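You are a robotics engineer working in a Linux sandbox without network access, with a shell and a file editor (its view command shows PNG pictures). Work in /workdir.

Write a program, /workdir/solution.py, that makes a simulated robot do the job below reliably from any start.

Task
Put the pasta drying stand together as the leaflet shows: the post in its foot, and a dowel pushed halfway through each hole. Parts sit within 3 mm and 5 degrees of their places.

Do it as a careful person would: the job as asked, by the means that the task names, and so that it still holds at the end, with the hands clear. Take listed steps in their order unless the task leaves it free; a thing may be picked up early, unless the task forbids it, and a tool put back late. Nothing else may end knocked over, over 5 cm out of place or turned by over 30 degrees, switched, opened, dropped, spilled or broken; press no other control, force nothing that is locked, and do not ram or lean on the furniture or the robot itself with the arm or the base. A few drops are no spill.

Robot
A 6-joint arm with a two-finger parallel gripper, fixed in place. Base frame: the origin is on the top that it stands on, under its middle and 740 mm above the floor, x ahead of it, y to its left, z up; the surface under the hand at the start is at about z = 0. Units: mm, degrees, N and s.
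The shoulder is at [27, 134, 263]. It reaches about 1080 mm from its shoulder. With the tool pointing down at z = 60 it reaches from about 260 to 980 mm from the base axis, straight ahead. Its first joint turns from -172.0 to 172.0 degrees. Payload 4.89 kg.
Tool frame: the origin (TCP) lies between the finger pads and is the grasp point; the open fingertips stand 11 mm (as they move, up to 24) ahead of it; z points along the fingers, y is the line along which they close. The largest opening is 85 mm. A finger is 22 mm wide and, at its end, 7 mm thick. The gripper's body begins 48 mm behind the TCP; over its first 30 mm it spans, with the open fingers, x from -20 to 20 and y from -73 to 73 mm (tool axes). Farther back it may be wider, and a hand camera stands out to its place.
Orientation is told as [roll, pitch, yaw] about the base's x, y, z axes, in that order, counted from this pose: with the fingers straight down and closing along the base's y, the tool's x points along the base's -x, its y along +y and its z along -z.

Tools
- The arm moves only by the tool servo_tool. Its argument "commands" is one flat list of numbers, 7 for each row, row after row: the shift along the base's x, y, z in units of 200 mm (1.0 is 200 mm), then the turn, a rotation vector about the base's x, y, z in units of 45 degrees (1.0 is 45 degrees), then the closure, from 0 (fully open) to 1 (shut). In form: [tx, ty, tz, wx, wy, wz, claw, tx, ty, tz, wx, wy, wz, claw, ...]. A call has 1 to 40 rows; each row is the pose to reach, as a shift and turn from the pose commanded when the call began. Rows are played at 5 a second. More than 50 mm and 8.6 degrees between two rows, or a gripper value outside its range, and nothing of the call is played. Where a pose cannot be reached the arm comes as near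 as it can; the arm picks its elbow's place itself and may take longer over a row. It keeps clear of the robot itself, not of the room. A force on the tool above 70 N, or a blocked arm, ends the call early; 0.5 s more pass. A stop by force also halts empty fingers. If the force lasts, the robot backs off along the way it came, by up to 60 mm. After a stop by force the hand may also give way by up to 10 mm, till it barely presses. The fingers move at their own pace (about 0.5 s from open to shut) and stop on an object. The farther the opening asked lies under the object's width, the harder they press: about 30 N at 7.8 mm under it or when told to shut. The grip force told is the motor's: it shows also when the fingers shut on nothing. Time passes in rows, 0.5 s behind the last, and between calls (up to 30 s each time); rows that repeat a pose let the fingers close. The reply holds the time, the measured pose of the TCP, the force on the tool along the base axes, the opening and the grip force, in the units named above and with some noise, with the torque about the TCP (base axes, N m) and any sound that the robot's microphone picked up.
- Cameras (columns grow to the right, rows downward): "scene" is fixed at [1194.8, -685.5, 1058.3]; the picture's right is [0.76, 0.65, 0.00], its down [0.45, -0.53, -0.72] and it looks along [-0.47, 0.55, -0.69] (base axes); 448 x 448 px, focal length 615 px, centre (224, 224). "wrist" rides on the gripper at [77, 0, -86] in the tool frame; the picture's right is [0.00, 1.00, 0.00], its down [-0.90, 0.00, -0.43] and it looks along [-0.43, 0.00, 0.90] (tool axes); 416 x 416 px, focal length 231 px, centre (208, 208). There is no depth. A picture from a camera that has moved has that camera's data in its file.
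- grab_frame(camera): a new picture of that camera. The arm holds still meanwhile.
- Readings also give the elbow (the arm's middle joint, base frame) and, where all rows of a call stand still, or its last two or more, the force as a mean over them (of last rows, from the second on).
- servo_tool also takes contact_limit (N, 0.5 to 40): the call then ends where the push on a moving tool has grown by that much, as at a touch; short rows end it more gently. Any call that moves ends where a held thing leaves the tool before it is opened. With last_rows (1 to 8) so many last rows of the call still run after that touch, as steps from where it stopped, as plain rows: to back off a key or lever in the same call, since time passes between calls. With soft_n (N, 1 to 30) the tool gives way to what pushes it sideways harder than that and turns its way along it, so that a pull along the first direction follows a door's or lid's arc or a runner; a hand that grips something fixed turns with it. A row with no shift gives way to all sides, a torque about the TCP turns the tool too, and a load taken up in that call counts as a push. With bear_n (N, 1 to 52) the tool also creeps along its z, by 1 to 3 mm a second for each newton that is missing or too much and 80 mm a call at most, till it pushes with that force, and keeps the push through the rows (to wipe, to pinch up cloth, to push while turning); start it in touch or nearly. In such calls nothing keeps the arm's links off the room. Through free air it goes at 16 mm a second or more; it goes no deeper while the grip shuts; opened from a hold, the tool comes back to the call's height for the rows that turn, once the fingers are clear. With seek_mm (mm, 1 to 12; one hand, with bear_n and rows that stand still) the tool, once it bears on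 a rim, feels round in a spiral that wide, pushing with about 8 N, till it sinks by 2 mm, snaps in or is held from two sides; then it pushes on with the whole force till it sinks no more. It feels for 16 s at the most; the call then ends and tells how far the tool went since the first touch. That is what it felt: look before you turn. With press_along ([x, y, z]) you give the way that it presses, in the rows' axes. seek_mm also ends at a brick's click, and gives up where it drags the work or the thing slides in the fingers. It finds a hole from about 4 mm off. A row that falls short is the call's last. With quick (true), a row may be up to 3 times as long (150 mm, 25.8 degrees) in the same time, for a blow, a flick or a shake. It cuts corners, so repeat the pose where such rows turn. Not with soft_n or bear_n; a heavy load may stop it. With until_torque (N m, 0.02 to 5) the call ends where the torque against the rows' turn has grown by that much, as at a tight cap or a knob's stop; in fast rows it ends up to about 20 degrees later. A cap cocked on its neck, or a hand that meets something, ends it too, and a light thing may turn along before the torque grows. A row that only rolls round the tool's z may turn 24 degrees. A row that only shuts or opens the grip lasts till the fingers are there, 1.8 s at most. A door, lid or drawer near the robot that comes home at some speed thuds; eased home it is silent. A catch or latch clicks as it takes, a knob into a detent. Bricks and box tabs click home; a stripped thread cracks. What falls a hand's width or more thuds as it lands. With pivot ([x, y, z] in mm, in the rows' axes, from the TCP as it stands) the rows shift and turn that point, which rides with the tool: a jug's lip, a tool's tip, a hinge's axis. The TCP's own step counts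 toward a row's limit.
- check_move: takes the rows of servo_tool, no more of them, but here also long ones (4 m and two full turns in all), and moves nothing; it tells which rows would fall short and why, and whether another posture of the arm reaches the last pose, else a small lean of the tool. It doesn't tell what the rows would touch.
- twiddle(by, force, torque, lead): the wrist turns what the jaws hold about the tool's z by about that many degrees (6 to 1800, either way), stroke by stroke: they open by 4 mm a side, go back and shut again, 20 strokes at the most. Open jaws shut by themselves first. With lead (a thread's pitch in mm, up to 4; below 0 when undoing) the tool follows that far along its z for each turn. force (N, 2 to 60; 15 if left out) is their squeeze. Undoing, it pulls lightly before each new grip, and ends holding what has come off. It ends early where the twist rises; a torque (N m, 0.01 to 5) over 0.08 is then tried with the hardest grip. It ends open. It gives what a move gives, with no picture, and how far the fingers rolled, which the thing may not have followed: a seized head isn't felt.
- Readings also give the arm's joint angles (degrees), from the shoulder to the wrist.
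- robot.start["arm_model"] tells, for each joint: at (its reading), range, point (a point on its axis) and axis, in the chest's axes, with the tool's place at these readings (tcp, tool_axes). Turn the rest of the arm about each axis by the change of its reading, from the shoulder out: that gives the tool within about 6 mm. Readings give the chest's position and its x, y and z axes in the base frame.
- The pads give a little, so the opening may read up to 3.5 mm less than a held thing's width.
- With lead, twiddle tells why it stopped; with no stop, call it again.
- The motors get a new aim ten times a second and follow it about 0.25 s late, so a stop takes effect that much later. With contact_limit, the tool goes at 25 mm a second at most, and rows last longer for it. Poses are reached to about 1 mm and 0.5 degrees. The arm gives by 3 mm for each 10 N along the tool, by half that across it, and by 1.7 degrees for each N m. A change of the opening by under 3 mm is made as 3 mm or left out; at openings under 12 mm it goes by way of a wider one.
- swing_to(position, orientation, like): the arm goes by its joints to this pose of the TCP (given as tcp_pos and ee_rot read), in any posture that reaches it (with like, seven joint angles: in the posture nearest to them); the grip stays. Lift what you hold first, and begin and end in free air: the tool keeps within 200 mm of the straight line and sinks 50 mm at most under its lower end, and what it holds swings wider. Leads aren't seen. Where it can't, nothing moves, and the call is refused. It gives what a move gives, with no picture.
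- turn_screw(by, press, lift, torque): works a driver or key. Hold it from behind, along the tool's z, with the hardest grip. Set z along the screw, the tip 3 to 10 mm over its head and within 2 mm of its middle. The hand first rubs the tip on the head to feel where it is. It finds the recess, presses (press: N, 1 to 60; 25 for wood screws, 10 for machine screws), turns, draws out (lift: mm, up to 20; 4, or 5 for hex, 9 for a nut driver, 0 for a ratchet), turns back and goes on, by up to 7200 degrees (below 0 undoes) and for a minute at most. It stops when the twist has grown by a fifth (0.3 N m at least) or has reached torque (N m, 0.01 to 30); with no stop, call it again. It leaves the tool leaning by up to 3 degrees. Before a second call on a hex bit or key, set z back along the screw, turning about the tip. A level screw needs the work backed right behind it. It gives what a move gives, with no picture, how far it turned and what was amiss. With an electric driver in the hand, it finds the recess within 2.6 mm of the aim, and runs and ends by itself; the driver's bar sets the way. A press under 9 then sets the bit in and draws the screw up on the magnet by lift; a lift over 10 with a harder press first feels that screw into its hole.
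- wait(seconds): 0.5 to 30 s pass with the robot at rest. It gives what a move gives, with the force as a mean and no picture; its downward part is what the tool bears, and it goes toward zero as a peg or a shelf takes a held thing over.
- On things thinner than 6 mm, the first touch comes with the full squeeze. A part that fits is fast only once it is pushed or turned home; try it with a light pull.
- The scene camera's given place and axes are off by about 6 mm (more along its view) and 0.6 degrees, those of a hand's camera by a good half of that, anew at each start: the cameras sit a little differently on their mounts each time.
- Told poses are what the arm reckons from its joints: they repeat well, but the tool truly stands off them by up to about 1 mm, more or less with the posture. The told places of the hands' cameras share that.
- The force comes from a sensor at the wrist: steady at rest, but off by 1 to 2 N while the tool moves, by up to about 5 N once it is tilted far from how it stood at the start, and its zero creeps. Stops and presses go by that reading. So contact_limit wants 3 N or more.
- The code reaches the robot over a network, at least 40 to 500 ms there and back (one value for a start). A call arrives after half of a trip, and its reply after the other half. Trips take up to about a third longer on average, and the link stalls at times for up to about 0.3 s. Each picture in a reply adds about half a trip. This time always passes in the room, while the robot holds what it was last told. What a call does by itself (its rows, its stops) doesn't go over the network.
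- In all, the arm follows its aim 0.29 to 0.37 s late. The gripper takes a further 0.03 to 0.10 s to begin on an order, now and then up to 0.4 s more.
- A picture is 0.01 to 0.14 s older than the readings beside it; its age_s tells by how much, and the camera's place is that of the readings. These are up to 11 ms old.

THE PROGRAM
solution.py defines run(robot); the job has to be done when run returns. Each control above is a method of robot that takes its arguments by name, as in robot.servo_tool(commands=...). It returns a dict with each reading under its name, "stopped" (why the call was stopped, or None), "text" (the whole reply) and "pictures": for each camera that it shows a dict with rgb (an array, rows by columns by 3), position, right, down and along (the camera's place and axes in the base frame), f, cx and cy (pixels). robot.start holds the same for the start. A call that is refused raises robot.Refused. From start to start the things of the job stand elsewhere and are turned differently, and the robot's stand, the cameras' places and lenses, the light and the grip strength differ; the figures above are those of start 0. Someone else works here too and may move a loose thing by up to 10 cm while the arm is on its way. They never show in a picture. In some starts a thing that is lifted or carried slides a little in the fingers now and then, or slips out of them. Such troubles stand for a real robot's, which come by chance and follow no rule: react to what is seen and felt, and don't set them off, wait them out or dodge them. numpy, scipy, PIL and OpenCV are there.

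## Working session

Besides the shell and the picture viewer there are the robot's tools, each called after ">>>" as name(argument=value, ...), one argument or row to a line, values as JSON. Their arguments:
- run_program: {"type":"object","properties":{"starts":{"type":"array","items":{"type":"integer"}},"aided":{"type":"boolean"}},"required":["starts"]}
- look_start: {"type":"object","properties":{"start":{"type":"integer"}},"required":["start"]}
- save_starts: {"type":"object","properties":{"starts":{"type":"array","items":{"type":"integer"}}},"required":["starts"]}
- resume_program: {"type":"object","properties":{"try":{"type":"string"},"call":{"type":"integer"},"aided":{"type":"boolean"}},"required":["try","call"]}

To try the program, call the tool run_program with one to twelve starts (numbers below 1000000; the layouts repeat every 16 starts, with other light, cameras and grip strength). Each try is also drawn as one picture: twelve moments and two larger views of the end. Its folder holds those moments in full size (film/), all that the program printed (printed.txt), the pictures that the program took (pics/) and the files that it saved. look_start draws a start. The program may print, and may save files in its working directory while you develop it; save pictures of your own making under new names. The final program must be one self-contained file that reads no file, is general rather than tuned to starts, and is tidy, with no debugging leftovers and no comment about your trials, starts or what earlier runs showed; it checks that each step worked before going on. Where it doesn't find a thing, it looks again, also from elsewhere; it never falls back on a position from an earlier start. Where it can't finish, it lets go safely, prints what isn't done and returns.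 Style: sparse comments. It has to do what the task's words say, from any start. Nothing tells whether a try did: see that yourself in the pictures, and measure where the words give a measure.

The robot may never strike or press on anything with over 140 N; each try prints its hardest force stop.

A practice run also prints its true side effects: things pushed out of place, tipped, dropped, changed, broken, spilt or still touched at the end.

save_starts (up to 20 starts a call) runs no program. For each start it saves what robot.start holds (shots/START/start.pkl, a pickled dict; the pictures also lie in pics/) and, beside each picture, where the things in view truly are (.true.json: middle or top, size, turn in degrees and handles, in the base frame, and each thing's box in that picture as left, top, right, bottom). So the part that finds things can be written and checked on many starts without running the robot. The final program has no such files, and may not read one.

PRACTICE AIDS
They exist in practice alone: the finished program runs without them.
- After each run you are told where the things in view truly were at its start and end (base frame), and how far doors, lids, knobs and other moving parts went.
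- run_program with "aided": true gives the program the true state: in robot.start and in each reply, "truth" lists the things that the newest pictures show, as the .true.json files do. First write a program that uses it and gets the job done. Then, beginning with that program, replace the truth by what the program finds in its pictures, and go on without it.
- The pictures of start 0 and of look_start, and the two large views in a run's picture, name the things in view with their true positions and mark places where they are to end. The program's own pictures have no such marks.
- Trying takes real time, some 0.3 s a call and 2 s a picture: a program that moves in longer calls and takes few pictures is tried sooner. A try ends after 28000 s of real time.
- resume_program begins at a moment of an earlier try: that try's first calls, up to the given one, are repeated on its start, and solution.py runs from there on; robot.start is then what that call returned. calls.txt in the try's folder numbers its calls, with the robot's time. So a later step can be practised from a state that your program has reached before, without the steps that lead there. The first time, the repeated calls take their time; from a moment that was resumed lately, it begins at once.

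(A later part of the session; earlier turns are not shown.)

View /workdir/runs/025_start82/film.png

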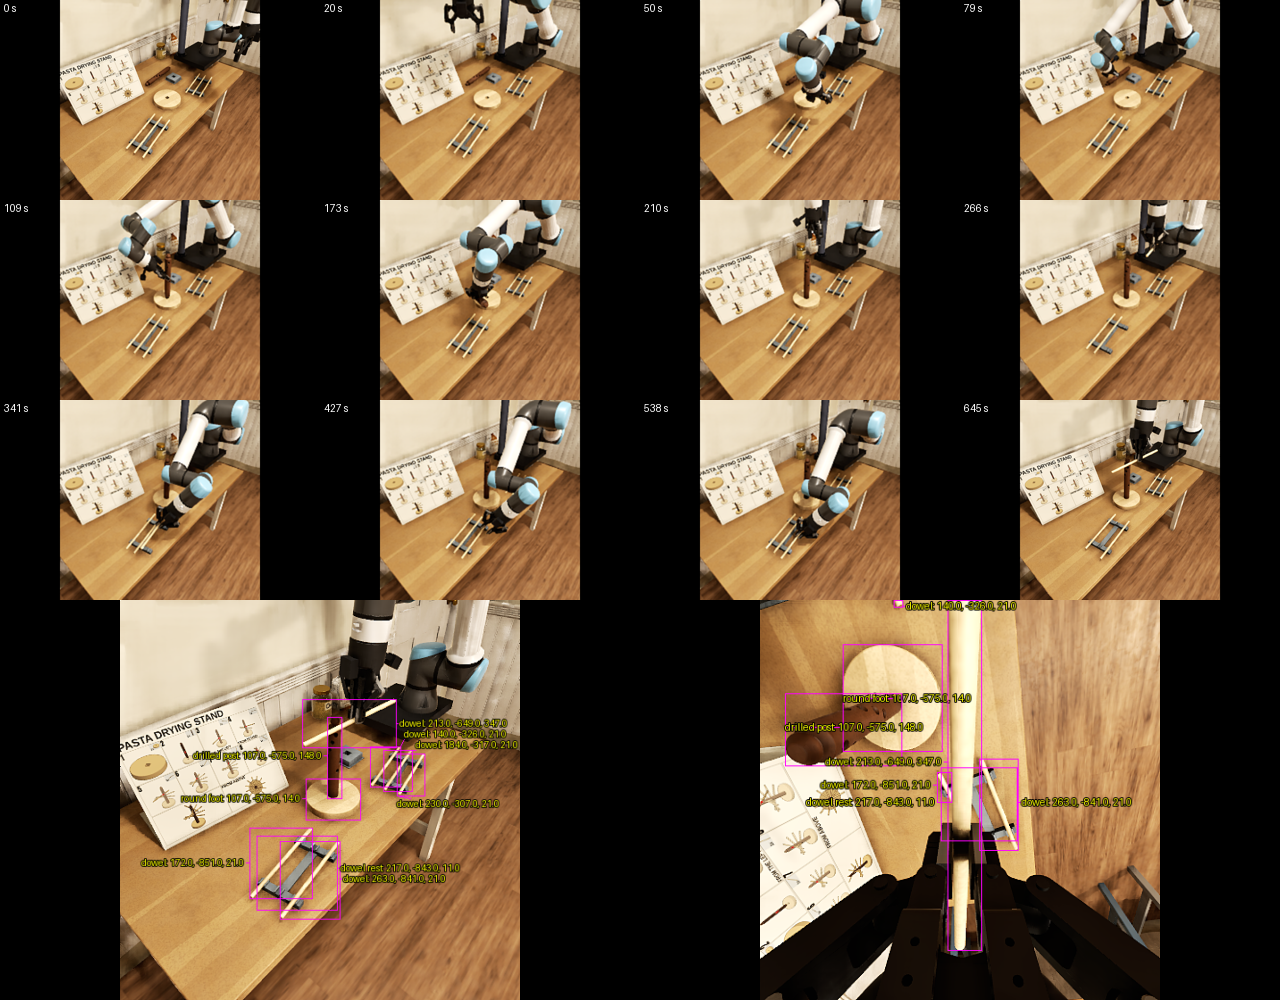

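```bash
cd /workdir; cat ov.py; python ov.py 025_start82 46 54 64 88; cut -c1-190 runs/025_start71/out.txt | grep -v "fit DISC" | sed -n 1,170p
```

```text
import sys
from dbg import *
import full as F
def load(run):
    d=pickle.load(open(run+'/log.pkl','rb'))
    V={}
    for n,p,m,t,o in d['log']:
        V[n]=(p,m,t,o)
    return d,V
def view(V,n,mount=None):
    p,m,t,o=V[n]; v=View(p,m if mount is None else mount,t,o); v.truth=p.get('truth'); return v
if __name__=='__main__':
    d,V=load(sys.argv[1]); ims=[]
    for a in sys.argv[2:]:
        n=int(a); v=view(V,n)
        items={}
        for f in d['fits']:
            if n in f[1] and not any(x.startswith('find_') for x in f[8]): items[f[0]]=(getattr(F,f[0]),f[6])
        ims.append(draw(v,list(items.values())))
    save(ims,min(2,len(ims)))
> survey [] #0 0s
  > rise [] #1 1s
  find_leaflet [4, 6] [ 826.6 -150.4   -0. ]
  > look_round [] #6 8s
  find_leaflet [4, 6, 9, 11, 13, 15] [ 824.2 -152.     0.1]ERR [-1.8  1.6  0.6] yaw
  find_post [4, 6, 9, 11, 13, 15] [ 448.2 -200.9   17.1]ERR [0.2 0.1 0.1] yaw 46
  > make_room [] #15 26s
  > calibrate [] #15 26s
    = {}
> seat_post [] #31 47s
  > take_post [] #31 47s
    > locate_post [] #31 47s
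      find_post [34] [ 447.9 -201.6   17. ]ERR [-0.1 -0.6  0. ] yaw
    > plan_post [] #34 53s
      > handy_place [] #34 54s
      = [  2.4  12.  -30. ] z [-0.2 -0.9  0.4] [ 0.2 -0.3 -0.9] aside True
    fit POST [37] share 0.63 moved [ 0.6  0.  -0. ] [5.3 0.  0.1] ERR [ 0.3 -0.9  0. ] yaw 46.1/-43.9 true 46.0 tilt 90.0 true 90
    fit POST [34, 37] share 0.74 moved [ 0.2  0.6 -0.2] [ 0.4 -0.1 -1.6] ERR [ 0.2 -0.7  0.6] yaw 46.0/-44.0 true 46.0 tilt 90.4 true 90
    > take [34.0] #37 63s
      #38 [ 419.2 -170.1   62.9] F [-0.2 -0.6  0.7] w 45.9 T [0.13, -0.05, 0.05]
      #39 [ 427.4 -180.5   29.9] F [-0.5 -0.8  1.2] w 45.9 T [0.18, -0.06, 0.04]
      #40 [ 427.5 -180.5   30. ] F [-0.9 -0.3  1.1] w 33.2 T [0.15, -0.06, 0.03]
      #41 [ 419.8 -169.9  102.7] F [-0.3 -0.9 -1. ] w 33.2 T [0.2, 0.04, 0.02]
    > let_go [] #42 77s
      #44 STOP stopped in row 16: the force on the tool changed by as much as was asked; the commanded pose now lies on the row's line, as far along as the tool got ['tcp_pos: [826.3, 1.7, 3
      > release [46] #44 85s
    > locate_post [] #46 88s
      find_post [49] [851.9 -14.1  17. ]ERR [ 0.9  0.9 -2. ] yaw
    > plan_post [] #49 94s
      = [  1.2   8.8 -20.9] z [-0.1 -0.9 -0.4] [-0.4  0.2 -0.9] aside False
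    fit POST [52] share 0.06 moved [ 2.6 -0.6 -0. ] [ 0.1 -0.  -0.1] ERR [-12.9 -56.7  -2. ] yaw 66.4/-23.6 true 93.0 tilt 90.0 true 89
    !! the post is not where it was
  !! the post is not where it was
> let_go [] #52 103s
  > release [60.4] #52 103s
> seat_post [] #54 106s
  > take_post [] #54 106s
    > locate_post [] #54 106s
      find_post [57] none
      > look_round [] #57 110s
      find_post [61, 63, 65, 67] [870.6  41.8  17. ]ERR [ 2.6 -1.2 -2. ] yaw
      find_post [70] [869.8  43.8  17. ]ERR [ 1.8  0.8 -2. ] yaw
    > plan_post [] #70 133s
      = [0.6 8.1 1.7] z [-0.1 -1.  -0.2] [-0.2 -0.  -1. ] aside False
    fit POST [73] share 0.00 moved [ 0. -0.  0.] [0. 0. 0.] ERR [  7.8 -68.2   0. ] yaw 94.1/4.1 true -84.0 tilt 90.0 true 90
    !! the post is not where it was
  !! the post is not where it was
> let_go [] #73 139s
  > release [60.4] #73 139s
> seat_post [] #75 141s
  > take_post [] #75 141s
    > locate_post [] #75 141s
      find_post [78] [863.1 112.7  17. ]ERR [ 1.1  0.7 -0. ] yaw
    > plan_post [] #78 146s
      = [-5.1  6.3 21.7] z [ 0.6 -0.8 -0.2] [-0.2 -0.  -1. ] aside False
    fit POST [81] share 0.80 moved [ 0.  -0.1 -0. ] [ 1.6  0.  -0. ] ERR [ 1.2  0.6 -0. ] yaw 96.3/6.3 true -84.0 tilt 90.0 true 90
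    fit POST [78, 81] share 0.80 moved [-0.1  0.2 -0. ] [ 0.1  0.2 -0.3] ERR [1.2 0.6 0.2] yaw 96.5/6.4 true -84.0 tilt 90.2 true 90
    > take [34.0] #81 152s
      #82 [892.4 114.8  59.5] F [ 0.3 -0.6 -0.4] w 46.4 T [0.02, 0.04, 0.01]
      #83 [884.7 114.9  24.9] F [-0.1 -0.6  0. ] w 46.4 T [0.1, -0.02, -0.01]
      #84 [885.2 115.   26.1] F [-0.2 -0.7  2. ] w 33.5 T [0.02, 0.04, -0.01]
      #85 [891.8 115.   99.2] F [ 0.2 -0.5 -2.2] w 33.5 T [0.07, 0.01, -0.01]
  > look_at_held_post [] #87 165s
    fit POST [87] share 0.65 moved [ 0.8 -2.6  3.4] [ 0.2 -0.6  3.8] ERR [ 2.7 -3.  -3.3] yaw 53.6/-45.6 true -127.0 tilt 102.9 true 103
  fit FOOT [87] share 0.93 moved [-0.5  0.2 -0. ] [ 0.  -0.   0.5] ERR [-0.6  0.1 -0.4] yaw 17.8/42.9 true -73.0 tilt 0.0 true 0
  > look_at_held_post [] #89 175s
    fit POST [89] share 0.80 moved [ 0.8 -2.1  3.5] [ 0.4 -0.3  0.5] ERR [-1.2 -0.2  4.8] yaw -71.9/167.0 true 109.0 tilt 0.7 true 0
  > lower_post [] #89 176s
    #90 [560.2  23.5 203.7] F [-1.   0.4 -0.5] w 33.5 T [0.02, -0.21, 0.09]
    #91 [560.2  23.5 199. ] F [-1.   0.8 -0.8] w 33.5 T [-0.03, -0.17, 0.17]
    #92 STOP stopped in row 14: the force on the tool changed by as much as was asked; the commanded pose now lies on the row's line, as far along as the tool got ['tcp_pos: [559.9, 23.4, 17
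    = True
  > release [52] #92 183s
  > check_stand [(0, 3)] #94 187s
    fit SEATED_POST [97, 99] share 0.95 moved [-0.1 -0.4 -0.1] [-0.2 -0.1 -0. ] ERR [ 0.1  0.7 -0.6] yaw -72.8/122.4 true 108.0 tilt 0.2 true 0
> fill_hole [0] #99 195s
  > insert_dowel [0] #99 195s
    > take_dowel [0] #99 195s
      > locate_dowel [0] #99 195s
        > plan_dowel [0] #100 196s
          = [811.2 249.2  21. ] ((0, 0), 130) draw [0. 0. 2.]
        find_dowels [102] [808.9 248.4  21. ]ERR [-0.1  1.4 -0. ] yaw | [835.8 160.   21. ]ERR [ 0.8  1.  -0. ] yaw | [822.7 202.9  21. ]ERR [0.7 0.9 0. ] yaw -5
        > plan_dowel [0] #102 199s
          = [808.9 248.4  21. ] ((0, 0), 130) draw [0. 0. 2.]
      fit HELD_DOWEL [106] share 0.97 moved [-1.1 -0.8  0. ] [ 0.  -0.   0.2] ERR [-0.9  0.3 -0. ] yaw -73.0/17.0 true -163.0 tilt 90.0 true 9
      > take [10.0] #106 206s
        #107 [736.9 245.   62.6] F [-0.2 -1.1  1.4] w 30.0 T [0.21, -0.01, 0.13]
        #108 [753.9 237.4  33.5] F [-0.1 -0.7  1.7] w 30.0 T [0.16, 0.08, 0.05]
        #109 [754.3 236.4  33.4] F [-0.2 -0.8  1.6] w 10.0 T [0.24, 0.08, 0.11]
        #110 [754.7 236.7 108.3] F [-0.5 -0.9  1.2] w 10.0 T [0.22, 0.05, 0.08]
    > aim [0, 0, 0] #110 215s
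      fit HELD_DOWEL [112] share 0.74 moved [-0.2 -0.3  0.8] [ 0.  -0.5  0. ] ERR [-1.1  0.7 -0. ] yaw 122.2/-72.9 true 107.0 tilt 91.4 true 15
      fit HELD_DOWEL [112] share 0.51 moved [-0.1 -0.3 -1.5] [ 0.  -0.9 -0. ] ERR [-3.   6.6  0.3] yaw 127.3/-72.9 true 107.0 tilt 91.0 true 15
      fit HELD_DOWEL [112] share 0.51 moved [ 0.2 -0.4  0.3] [ 0.  -0.4  0. ] ERR [-0.1 -2.7 -0.6] yaw 121.0/-72.9 true 107.0 tilt 91.5 true 15
      fit HELD_DOWEL [112] share 0.47 moved [-0.2 -0.3  2.4] [ 0.  -0.9  0. ] ERR [-3.   6.8  0.3] yaw 127.6/-72.9 true 107.0 tilt 91.0 true 15
      fit HELD_DOWEL [112] share 0.51 moved [ 0.3 -0.4 -3.6] [ 0.  -0.4  0. ] ERR [-0.1 -2.8 -0.7] yaw 121.2/-72.9 true 107.0 tilt 91.5 true 15
      fit HELD_DOWEL [112] share 0.53 moved [-0.  -0.3  4.1] [ 0.  -4.3 -0. ] ERR [-0.1 -2.6 -0.5] yaw 120.3/-72.9 true 107.0 tilt 91.6 true 15
      fit HELD_DOWEL [112] share 0.76 moved [-0.4 -0.3  4.6] [ 0.  -4.4 -0. ] ERR [-1.2  0.8  0.1] yaw 121.3/-72.9 true 107.0 tilt 91.5 true 15
      fit HELD_DOWEL [112] share 0.48 moved [ 0.1 -0.3  0.2] [ 0.  -4.3 -0. ] ERR [-0.1 -2.6 -0.6] yaw 120.4/-72.9 true 107.0 tilt 91.6 true 15
      fit HELD_DOWEL [112] share 0.47 moved [-0.4 -0.3  2.3] [ 0.  -4.8 -0. ] ERR [-3.   6.8  0.5] yaw 125.9/-72.9 true 107.0 tilt 91.1 true 15
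      fit HELD_DOWEL [112] share 0.30 moved [ 0.2 -0.3 -2.7] [ 0.  -4.3  0. ] ERR [ 0.2 -3.7 -0.8] yaw 120.3/-72.9 true 107.0 tilt 91.6 true 15
      fit HELD_DOWEL [112] share 0.36 moved [-0.  -0.3 -2.9] [0.  3.2 0. ] ERR [-2.2  4.1  0.1] yaw 125.3/-72.9 true 107.0 tilt 91.1 true 15
      fit HELD_DOWEL [112] share 0.47 moved [-0.  -0.3 -1.5] [0. 3. 0.] ERR [-2.9  6.6  0.3] yaw 128.6/-72.9 true 107.0 tilt 90.9 true 15
      fit HELD_DOWEL [112] share 0.76 moved [-0.2 -0.3 -3.2] [0.  3.4 0. ] ERR [-1.1  0.6  0. ] yaw 123.3/-72.9 true 107.0 tilt 91.3 true 15
      fit HELD_DOWEL [112] share 0.42 moved [ 0.1 -0.3  0.4] [0. 3. 0.] ERR [-3.6  8.6  0.2] yaw 130.6/-72.9 true 107.0 tilt 90.9 true 15
      fit HELD_DOWEL [112] share 0.57 moved [-0.7 -0.3 -3. ] [0.  1.7 0. ] ERR [ 0.2 -3.4  2.1] yaw -117.5/-72.9 true 107.0 tilt 89.6 true 15
      fit HELD_DOWEL [112] share 0.46 moved [-0.1 -0.4  4. ] [ 0.  -8.3 -0. ] ERR [-0.2 -2.4 -0.5] yaw 119.8/-72.9 true 107.0 tilt 91.6 true 15
      fit HELD_DOWEL [112] share 0.46 moved [-0.3 -0.3  7.9] [ 0.  -8.2 -0. ] ERR [-0.2 -2.3 -0.4] yaw 119.7/-72.9 true 107.0 tilt 91.7 true 15
      fit HELD_DOWEL [112] share 0.31 moved [-0.2 -0.3  2.8] [ 0.  -8.1 -0. ] ERR [ 0.7 -5.1 -0.6] yaw 118.6/-72.9 true 107.0 tilt 91.8 true 15
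      fit HELD_DOWEL [112] share 0.79 moved [-0.5 -0.3  8.5] [ 0.  -8.4 -0. ] ERR [-1.2  0.9  0.1] yaw 120.6/-72.9 true 107.0 tilt 91.5 true 15
      fit HELD_DOWEL [112] share 0.34 moved [-0.2 -0.3  1.6] [ 0.  -7.9 -0. ] ERR [ 1.4 -7.7 -0.9] yaw 117.6/-72.9 true 107.0 tilt 92.0 true 15
      fit SEATED_POST [112] share 0.68 moved [0.  0.4 2. ] [0.1 0.  0. ] ERR [0.1 0.7 1.4] yaw -72.8/155.2 true 108.0 tilt 0.3 true 0
    > push [0, -24, 130.0] #113 226s
      #114 [493.9 215.8 149.2] F [-0.8 -0.3  0.7] w 10.0 T [0.05, -0.09, 0.02]
      #115 [496.5 205.7 149.1] F [-0.9 -0.   0.3] w 10.0 T [0.08, -0.14, 0.06]
      #116 [499.5 196.4 148.7] F [-0.7 -0.5  0.5] w 10.0 T [0.14, -0.07, 0.05]
      #117 [502.8 186.4 148.7] F [-0.4 -0.3  0.5] w 10.0 T [0.08, 0.0, 0.02]
      #118 [505.8 177.7 148.1] F [-0.9  0.1 -0. ] w 10.0 T [0.13, -0.07, 0.03]
      #119 [508.4 167.6 147.4] F [-0.8 -0.5  0.2] w 10.0 T [0.22, -0.07, 0.05]
      #120 [511.5 158.6 147. ] F [-0.5 -0.4 -0.1] w 10.0 T [0.1, -0.08, 0.05]
      #121 [516.4 142.8 145.5] F [-0.7 -0.1  0.2] w 10.0 T [0.11, -0.08, 0.03]
      #122 [521.1 127.8 145. ] F [-0.6 -0.3  0.1] w 10.0 T [0.1, -0.04, -0.01]
      #123 [526.  112.7 144.7] F [-1.1 -0.3  0.5] w 10.0 T [0.15, -0.13, 0.09]
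      #124 [530.   96.8 144.4] F [-0.6 -0.5  0.4] w 10.0 T [0.13, 0.02, 0.01]
      #125 [535.   82.  143.8] F [-0.4 -0.4 -0. ] w 10.0 T [0.08, -0.11, 0.04]
      #126 [541.1  65.1 142.8] F [-0.6 -0.5  0.4] w 10.0 T [0.1, -0.05, 0.01]
      #127 [539.   69.  141.3] F [-0.8 -0.7  0.7] w 10.0 T [0.15, -0.1, 0.04]
      = 130.0
    > leave_dowel [0, 0, 130.0] #127 256s
      > release [24] #127 256s
  > centre_dowel [0] #129 259s
    > check_stand [] #129 259s
      fit SEATED_POST [132] share 0.93 moved [-0.2 -0.2 -0. ] [-0.  0.  0.] ERR [ 0.5  0.7 -0.5] yaw -72.8/75.3 true 107.0 tilt 0.0 true 0
    > measure_dowel [0] #132 264s
      fit DOWEL [132] share 0.73 moved [-0.   0.1 -0. ] [ 0. -0.  0.] ERR [-0.3  0.7 -1.3] yaw -104.2/-72.7 true 107.0 tilt 90.0 true 10
      = {0: 0.5}
> fill_hole [1] #132 264s
  > insert_dowel [1] #132 264s
    > take_dowel [1] #132 264s
      > locate_dowel [1] #132 264s
        > plan_dowel [1] #133 265s
          = [822.7 202.9  21. ] ((0, 0), 130) draw [0. 0. 2.]
        find_dowels [135] [835.6 160.3  21. ]ERR [0.6 1.3 0. ] yaw -3 | [822.5 203.4  21. ]ERR [0.5 1.4 0. ] yaw 12
        > plan_dowel [1] #135 268s
          = [822.5 203.4  21. ] ((0, 0), 130) draw [0. 0. 2.]
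      fit HELD_DOWEL [139] share 0.82 moved [-0.9 -1.2  0. ] [ 0. -0. -0.] ERR [-0.  -0.1  0. ] yaw -73.2/16.8 true -163.0 tilt 90.0 true 8
      > take [10.0] #139 276s
        #140 [749.  205.   59.5] F [-0.4 -0.9  2.2] w 30.5 T [0.27, 0.09, 0.11]
        #141 STOP stopped in row 10: the force on the tool changed by as much as was asked; the commanded pose now lies on the row's line, as far along as the tool got ['tcp_pos: [767.6, 194
        !! the fingers met something
      !! the fingers met something
    !! the fingers met something
  !! the fingers met somethingTraceback (most recent call last):
  File "/workdir/ov.py", line 13, in <module>
    d,V=load(sys.argv[1]); ims=[]
        ~~~~^^^^^^^^^^^^^
  File "/workdir/ov.py", line 5, in load
    d=pickle.load(open(run+'/log.pkl','rb'))
                  ~~~~^^^^^^^^^^^^^^^^^^^^^
FileNotFoundError: [Errno 2] No such file or directory: '025_start82/log.pkl'
```

View /workdir/view/a.png

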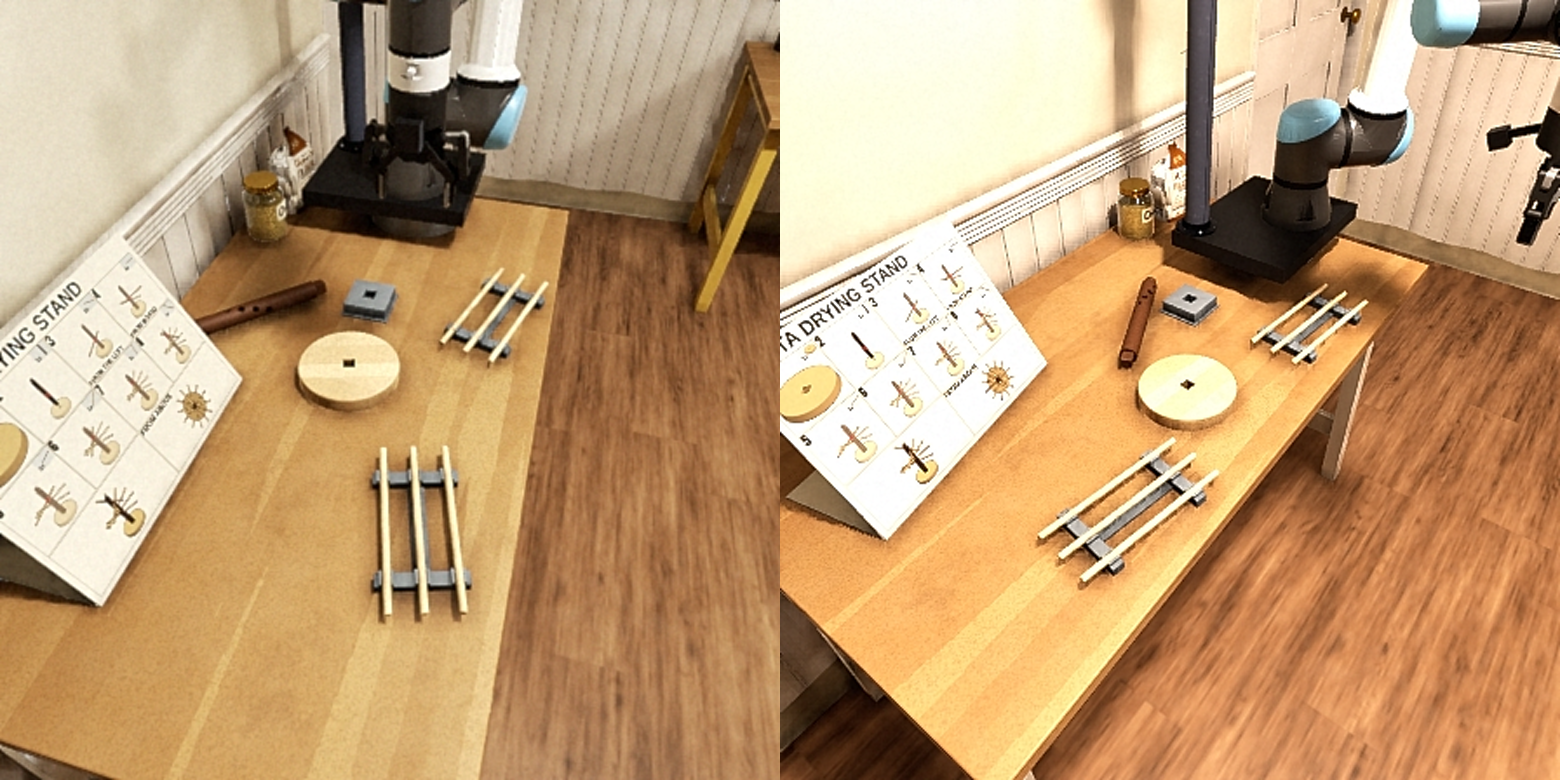

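```bash
cd /workdir; python ov.py runs/025_start82 46 54 64 88; cp view/a.png view/b.png;  python ov.py runs/025_start71 49 52 70 139; grep -n "#44\|#141" runs/025_start71/out.txt | cut -c1-600;  grep -n "#49\|#57\|#67" runs/025_start82/out.txt | cut -c1-600 | head
```

```text
25:      #44 STOP stopped in row 16: the force on the tool changed by as much as was asked; the commanded pose now lies on the row's line, as far along as the tool got ['tcp_pos: [826.3, 1.7, 37.8]', 'ft_force: [0.2, -0.1, -0.5]', 'grip_width: 33.2', 'joint angles: [-5.8, 52.0, 0.0, 87.3, 158.3, 103.1, 14.8]', "stopped in row 16: the force on the tool changed by as much as was asked; the commanded pose now lies on the row's line, as far along as the tool got"]
26:      > release [46] #44 85s
154:        #141 STOP stopped in row 10: the force on the tool changed by as much as was asked; the commanded pose now lies on the row's line, as far along as the tool got ['tcp_pos: [767.6, 194.9, 35.7]', 'ft_force: [-0.7, -0.7, 1.9]', 'mean force: [-1.91, 0.84, 7.15]', 'grip_width: 30.5', 'joint angles: [13.5, 54.1, 0.0, 96.2, 180.6, 117.0, -18.0]', "stopped in row 10: the force on the tool changed by as much as was asked; the commanded pose now lies on the row's line, as far along as the tool got"]
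31:    #49 STOP stopped in row 6: the force on the tool changed by as much as was asked; the commanded pose now lies on the row's line, as far along as the tool got ['tcp_pos: [104.7, -586.8, 183.0]', 'ft_force: [-1.2, -2.2, 3.3]', 'grip_width: 33.6', 'joint angles: [-103.9, 42.8, 0.0, 69.9, 69.0, 78.0, -167.4]', "stopped in row 6: the force on the tool changed by as much as was asked; the commanded pose now lies on the row's line, as far along as the tool got"]
40:    #57 STOP stopped in row 6: the force on the tool changed by as much as was asked; the commanded pose now lies on the row's line, as far along as the tool got ['tcp_pos: [104.0, -585.3, 184.9]', 'ft_force: [-0.4, -2.1, 3.4]', 'grip_width: 34.0', 'joint angles: [-104.8, 41.9, 0.0, 71.4, 69.9, 76.1, -166.1]', "stopped in row 6: the force on the tool changed by as much as was asked; the commanded pose now lies on the row's line, as far along as the tool got"]
52:    #67 STOP stopped in row 7: the force on the tool changed by as much as was asked; the commanded pose now lies on the row's line, as far along as the tool got ['tcp_pos: [97.6, -584.6, 181.5]', 'ft_force: [-0.7, -1.6, 3.3]', 'grip_width: 33.6', 'joint angles: [-106.6, 39.5, 0.0, 75.9, 74.7, 73.4, -161.3]', "stopped in row 7: the force on the tool changed by as much as was asked; the commanded pose now lies on the row's line, as far along as the tool got"]
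```

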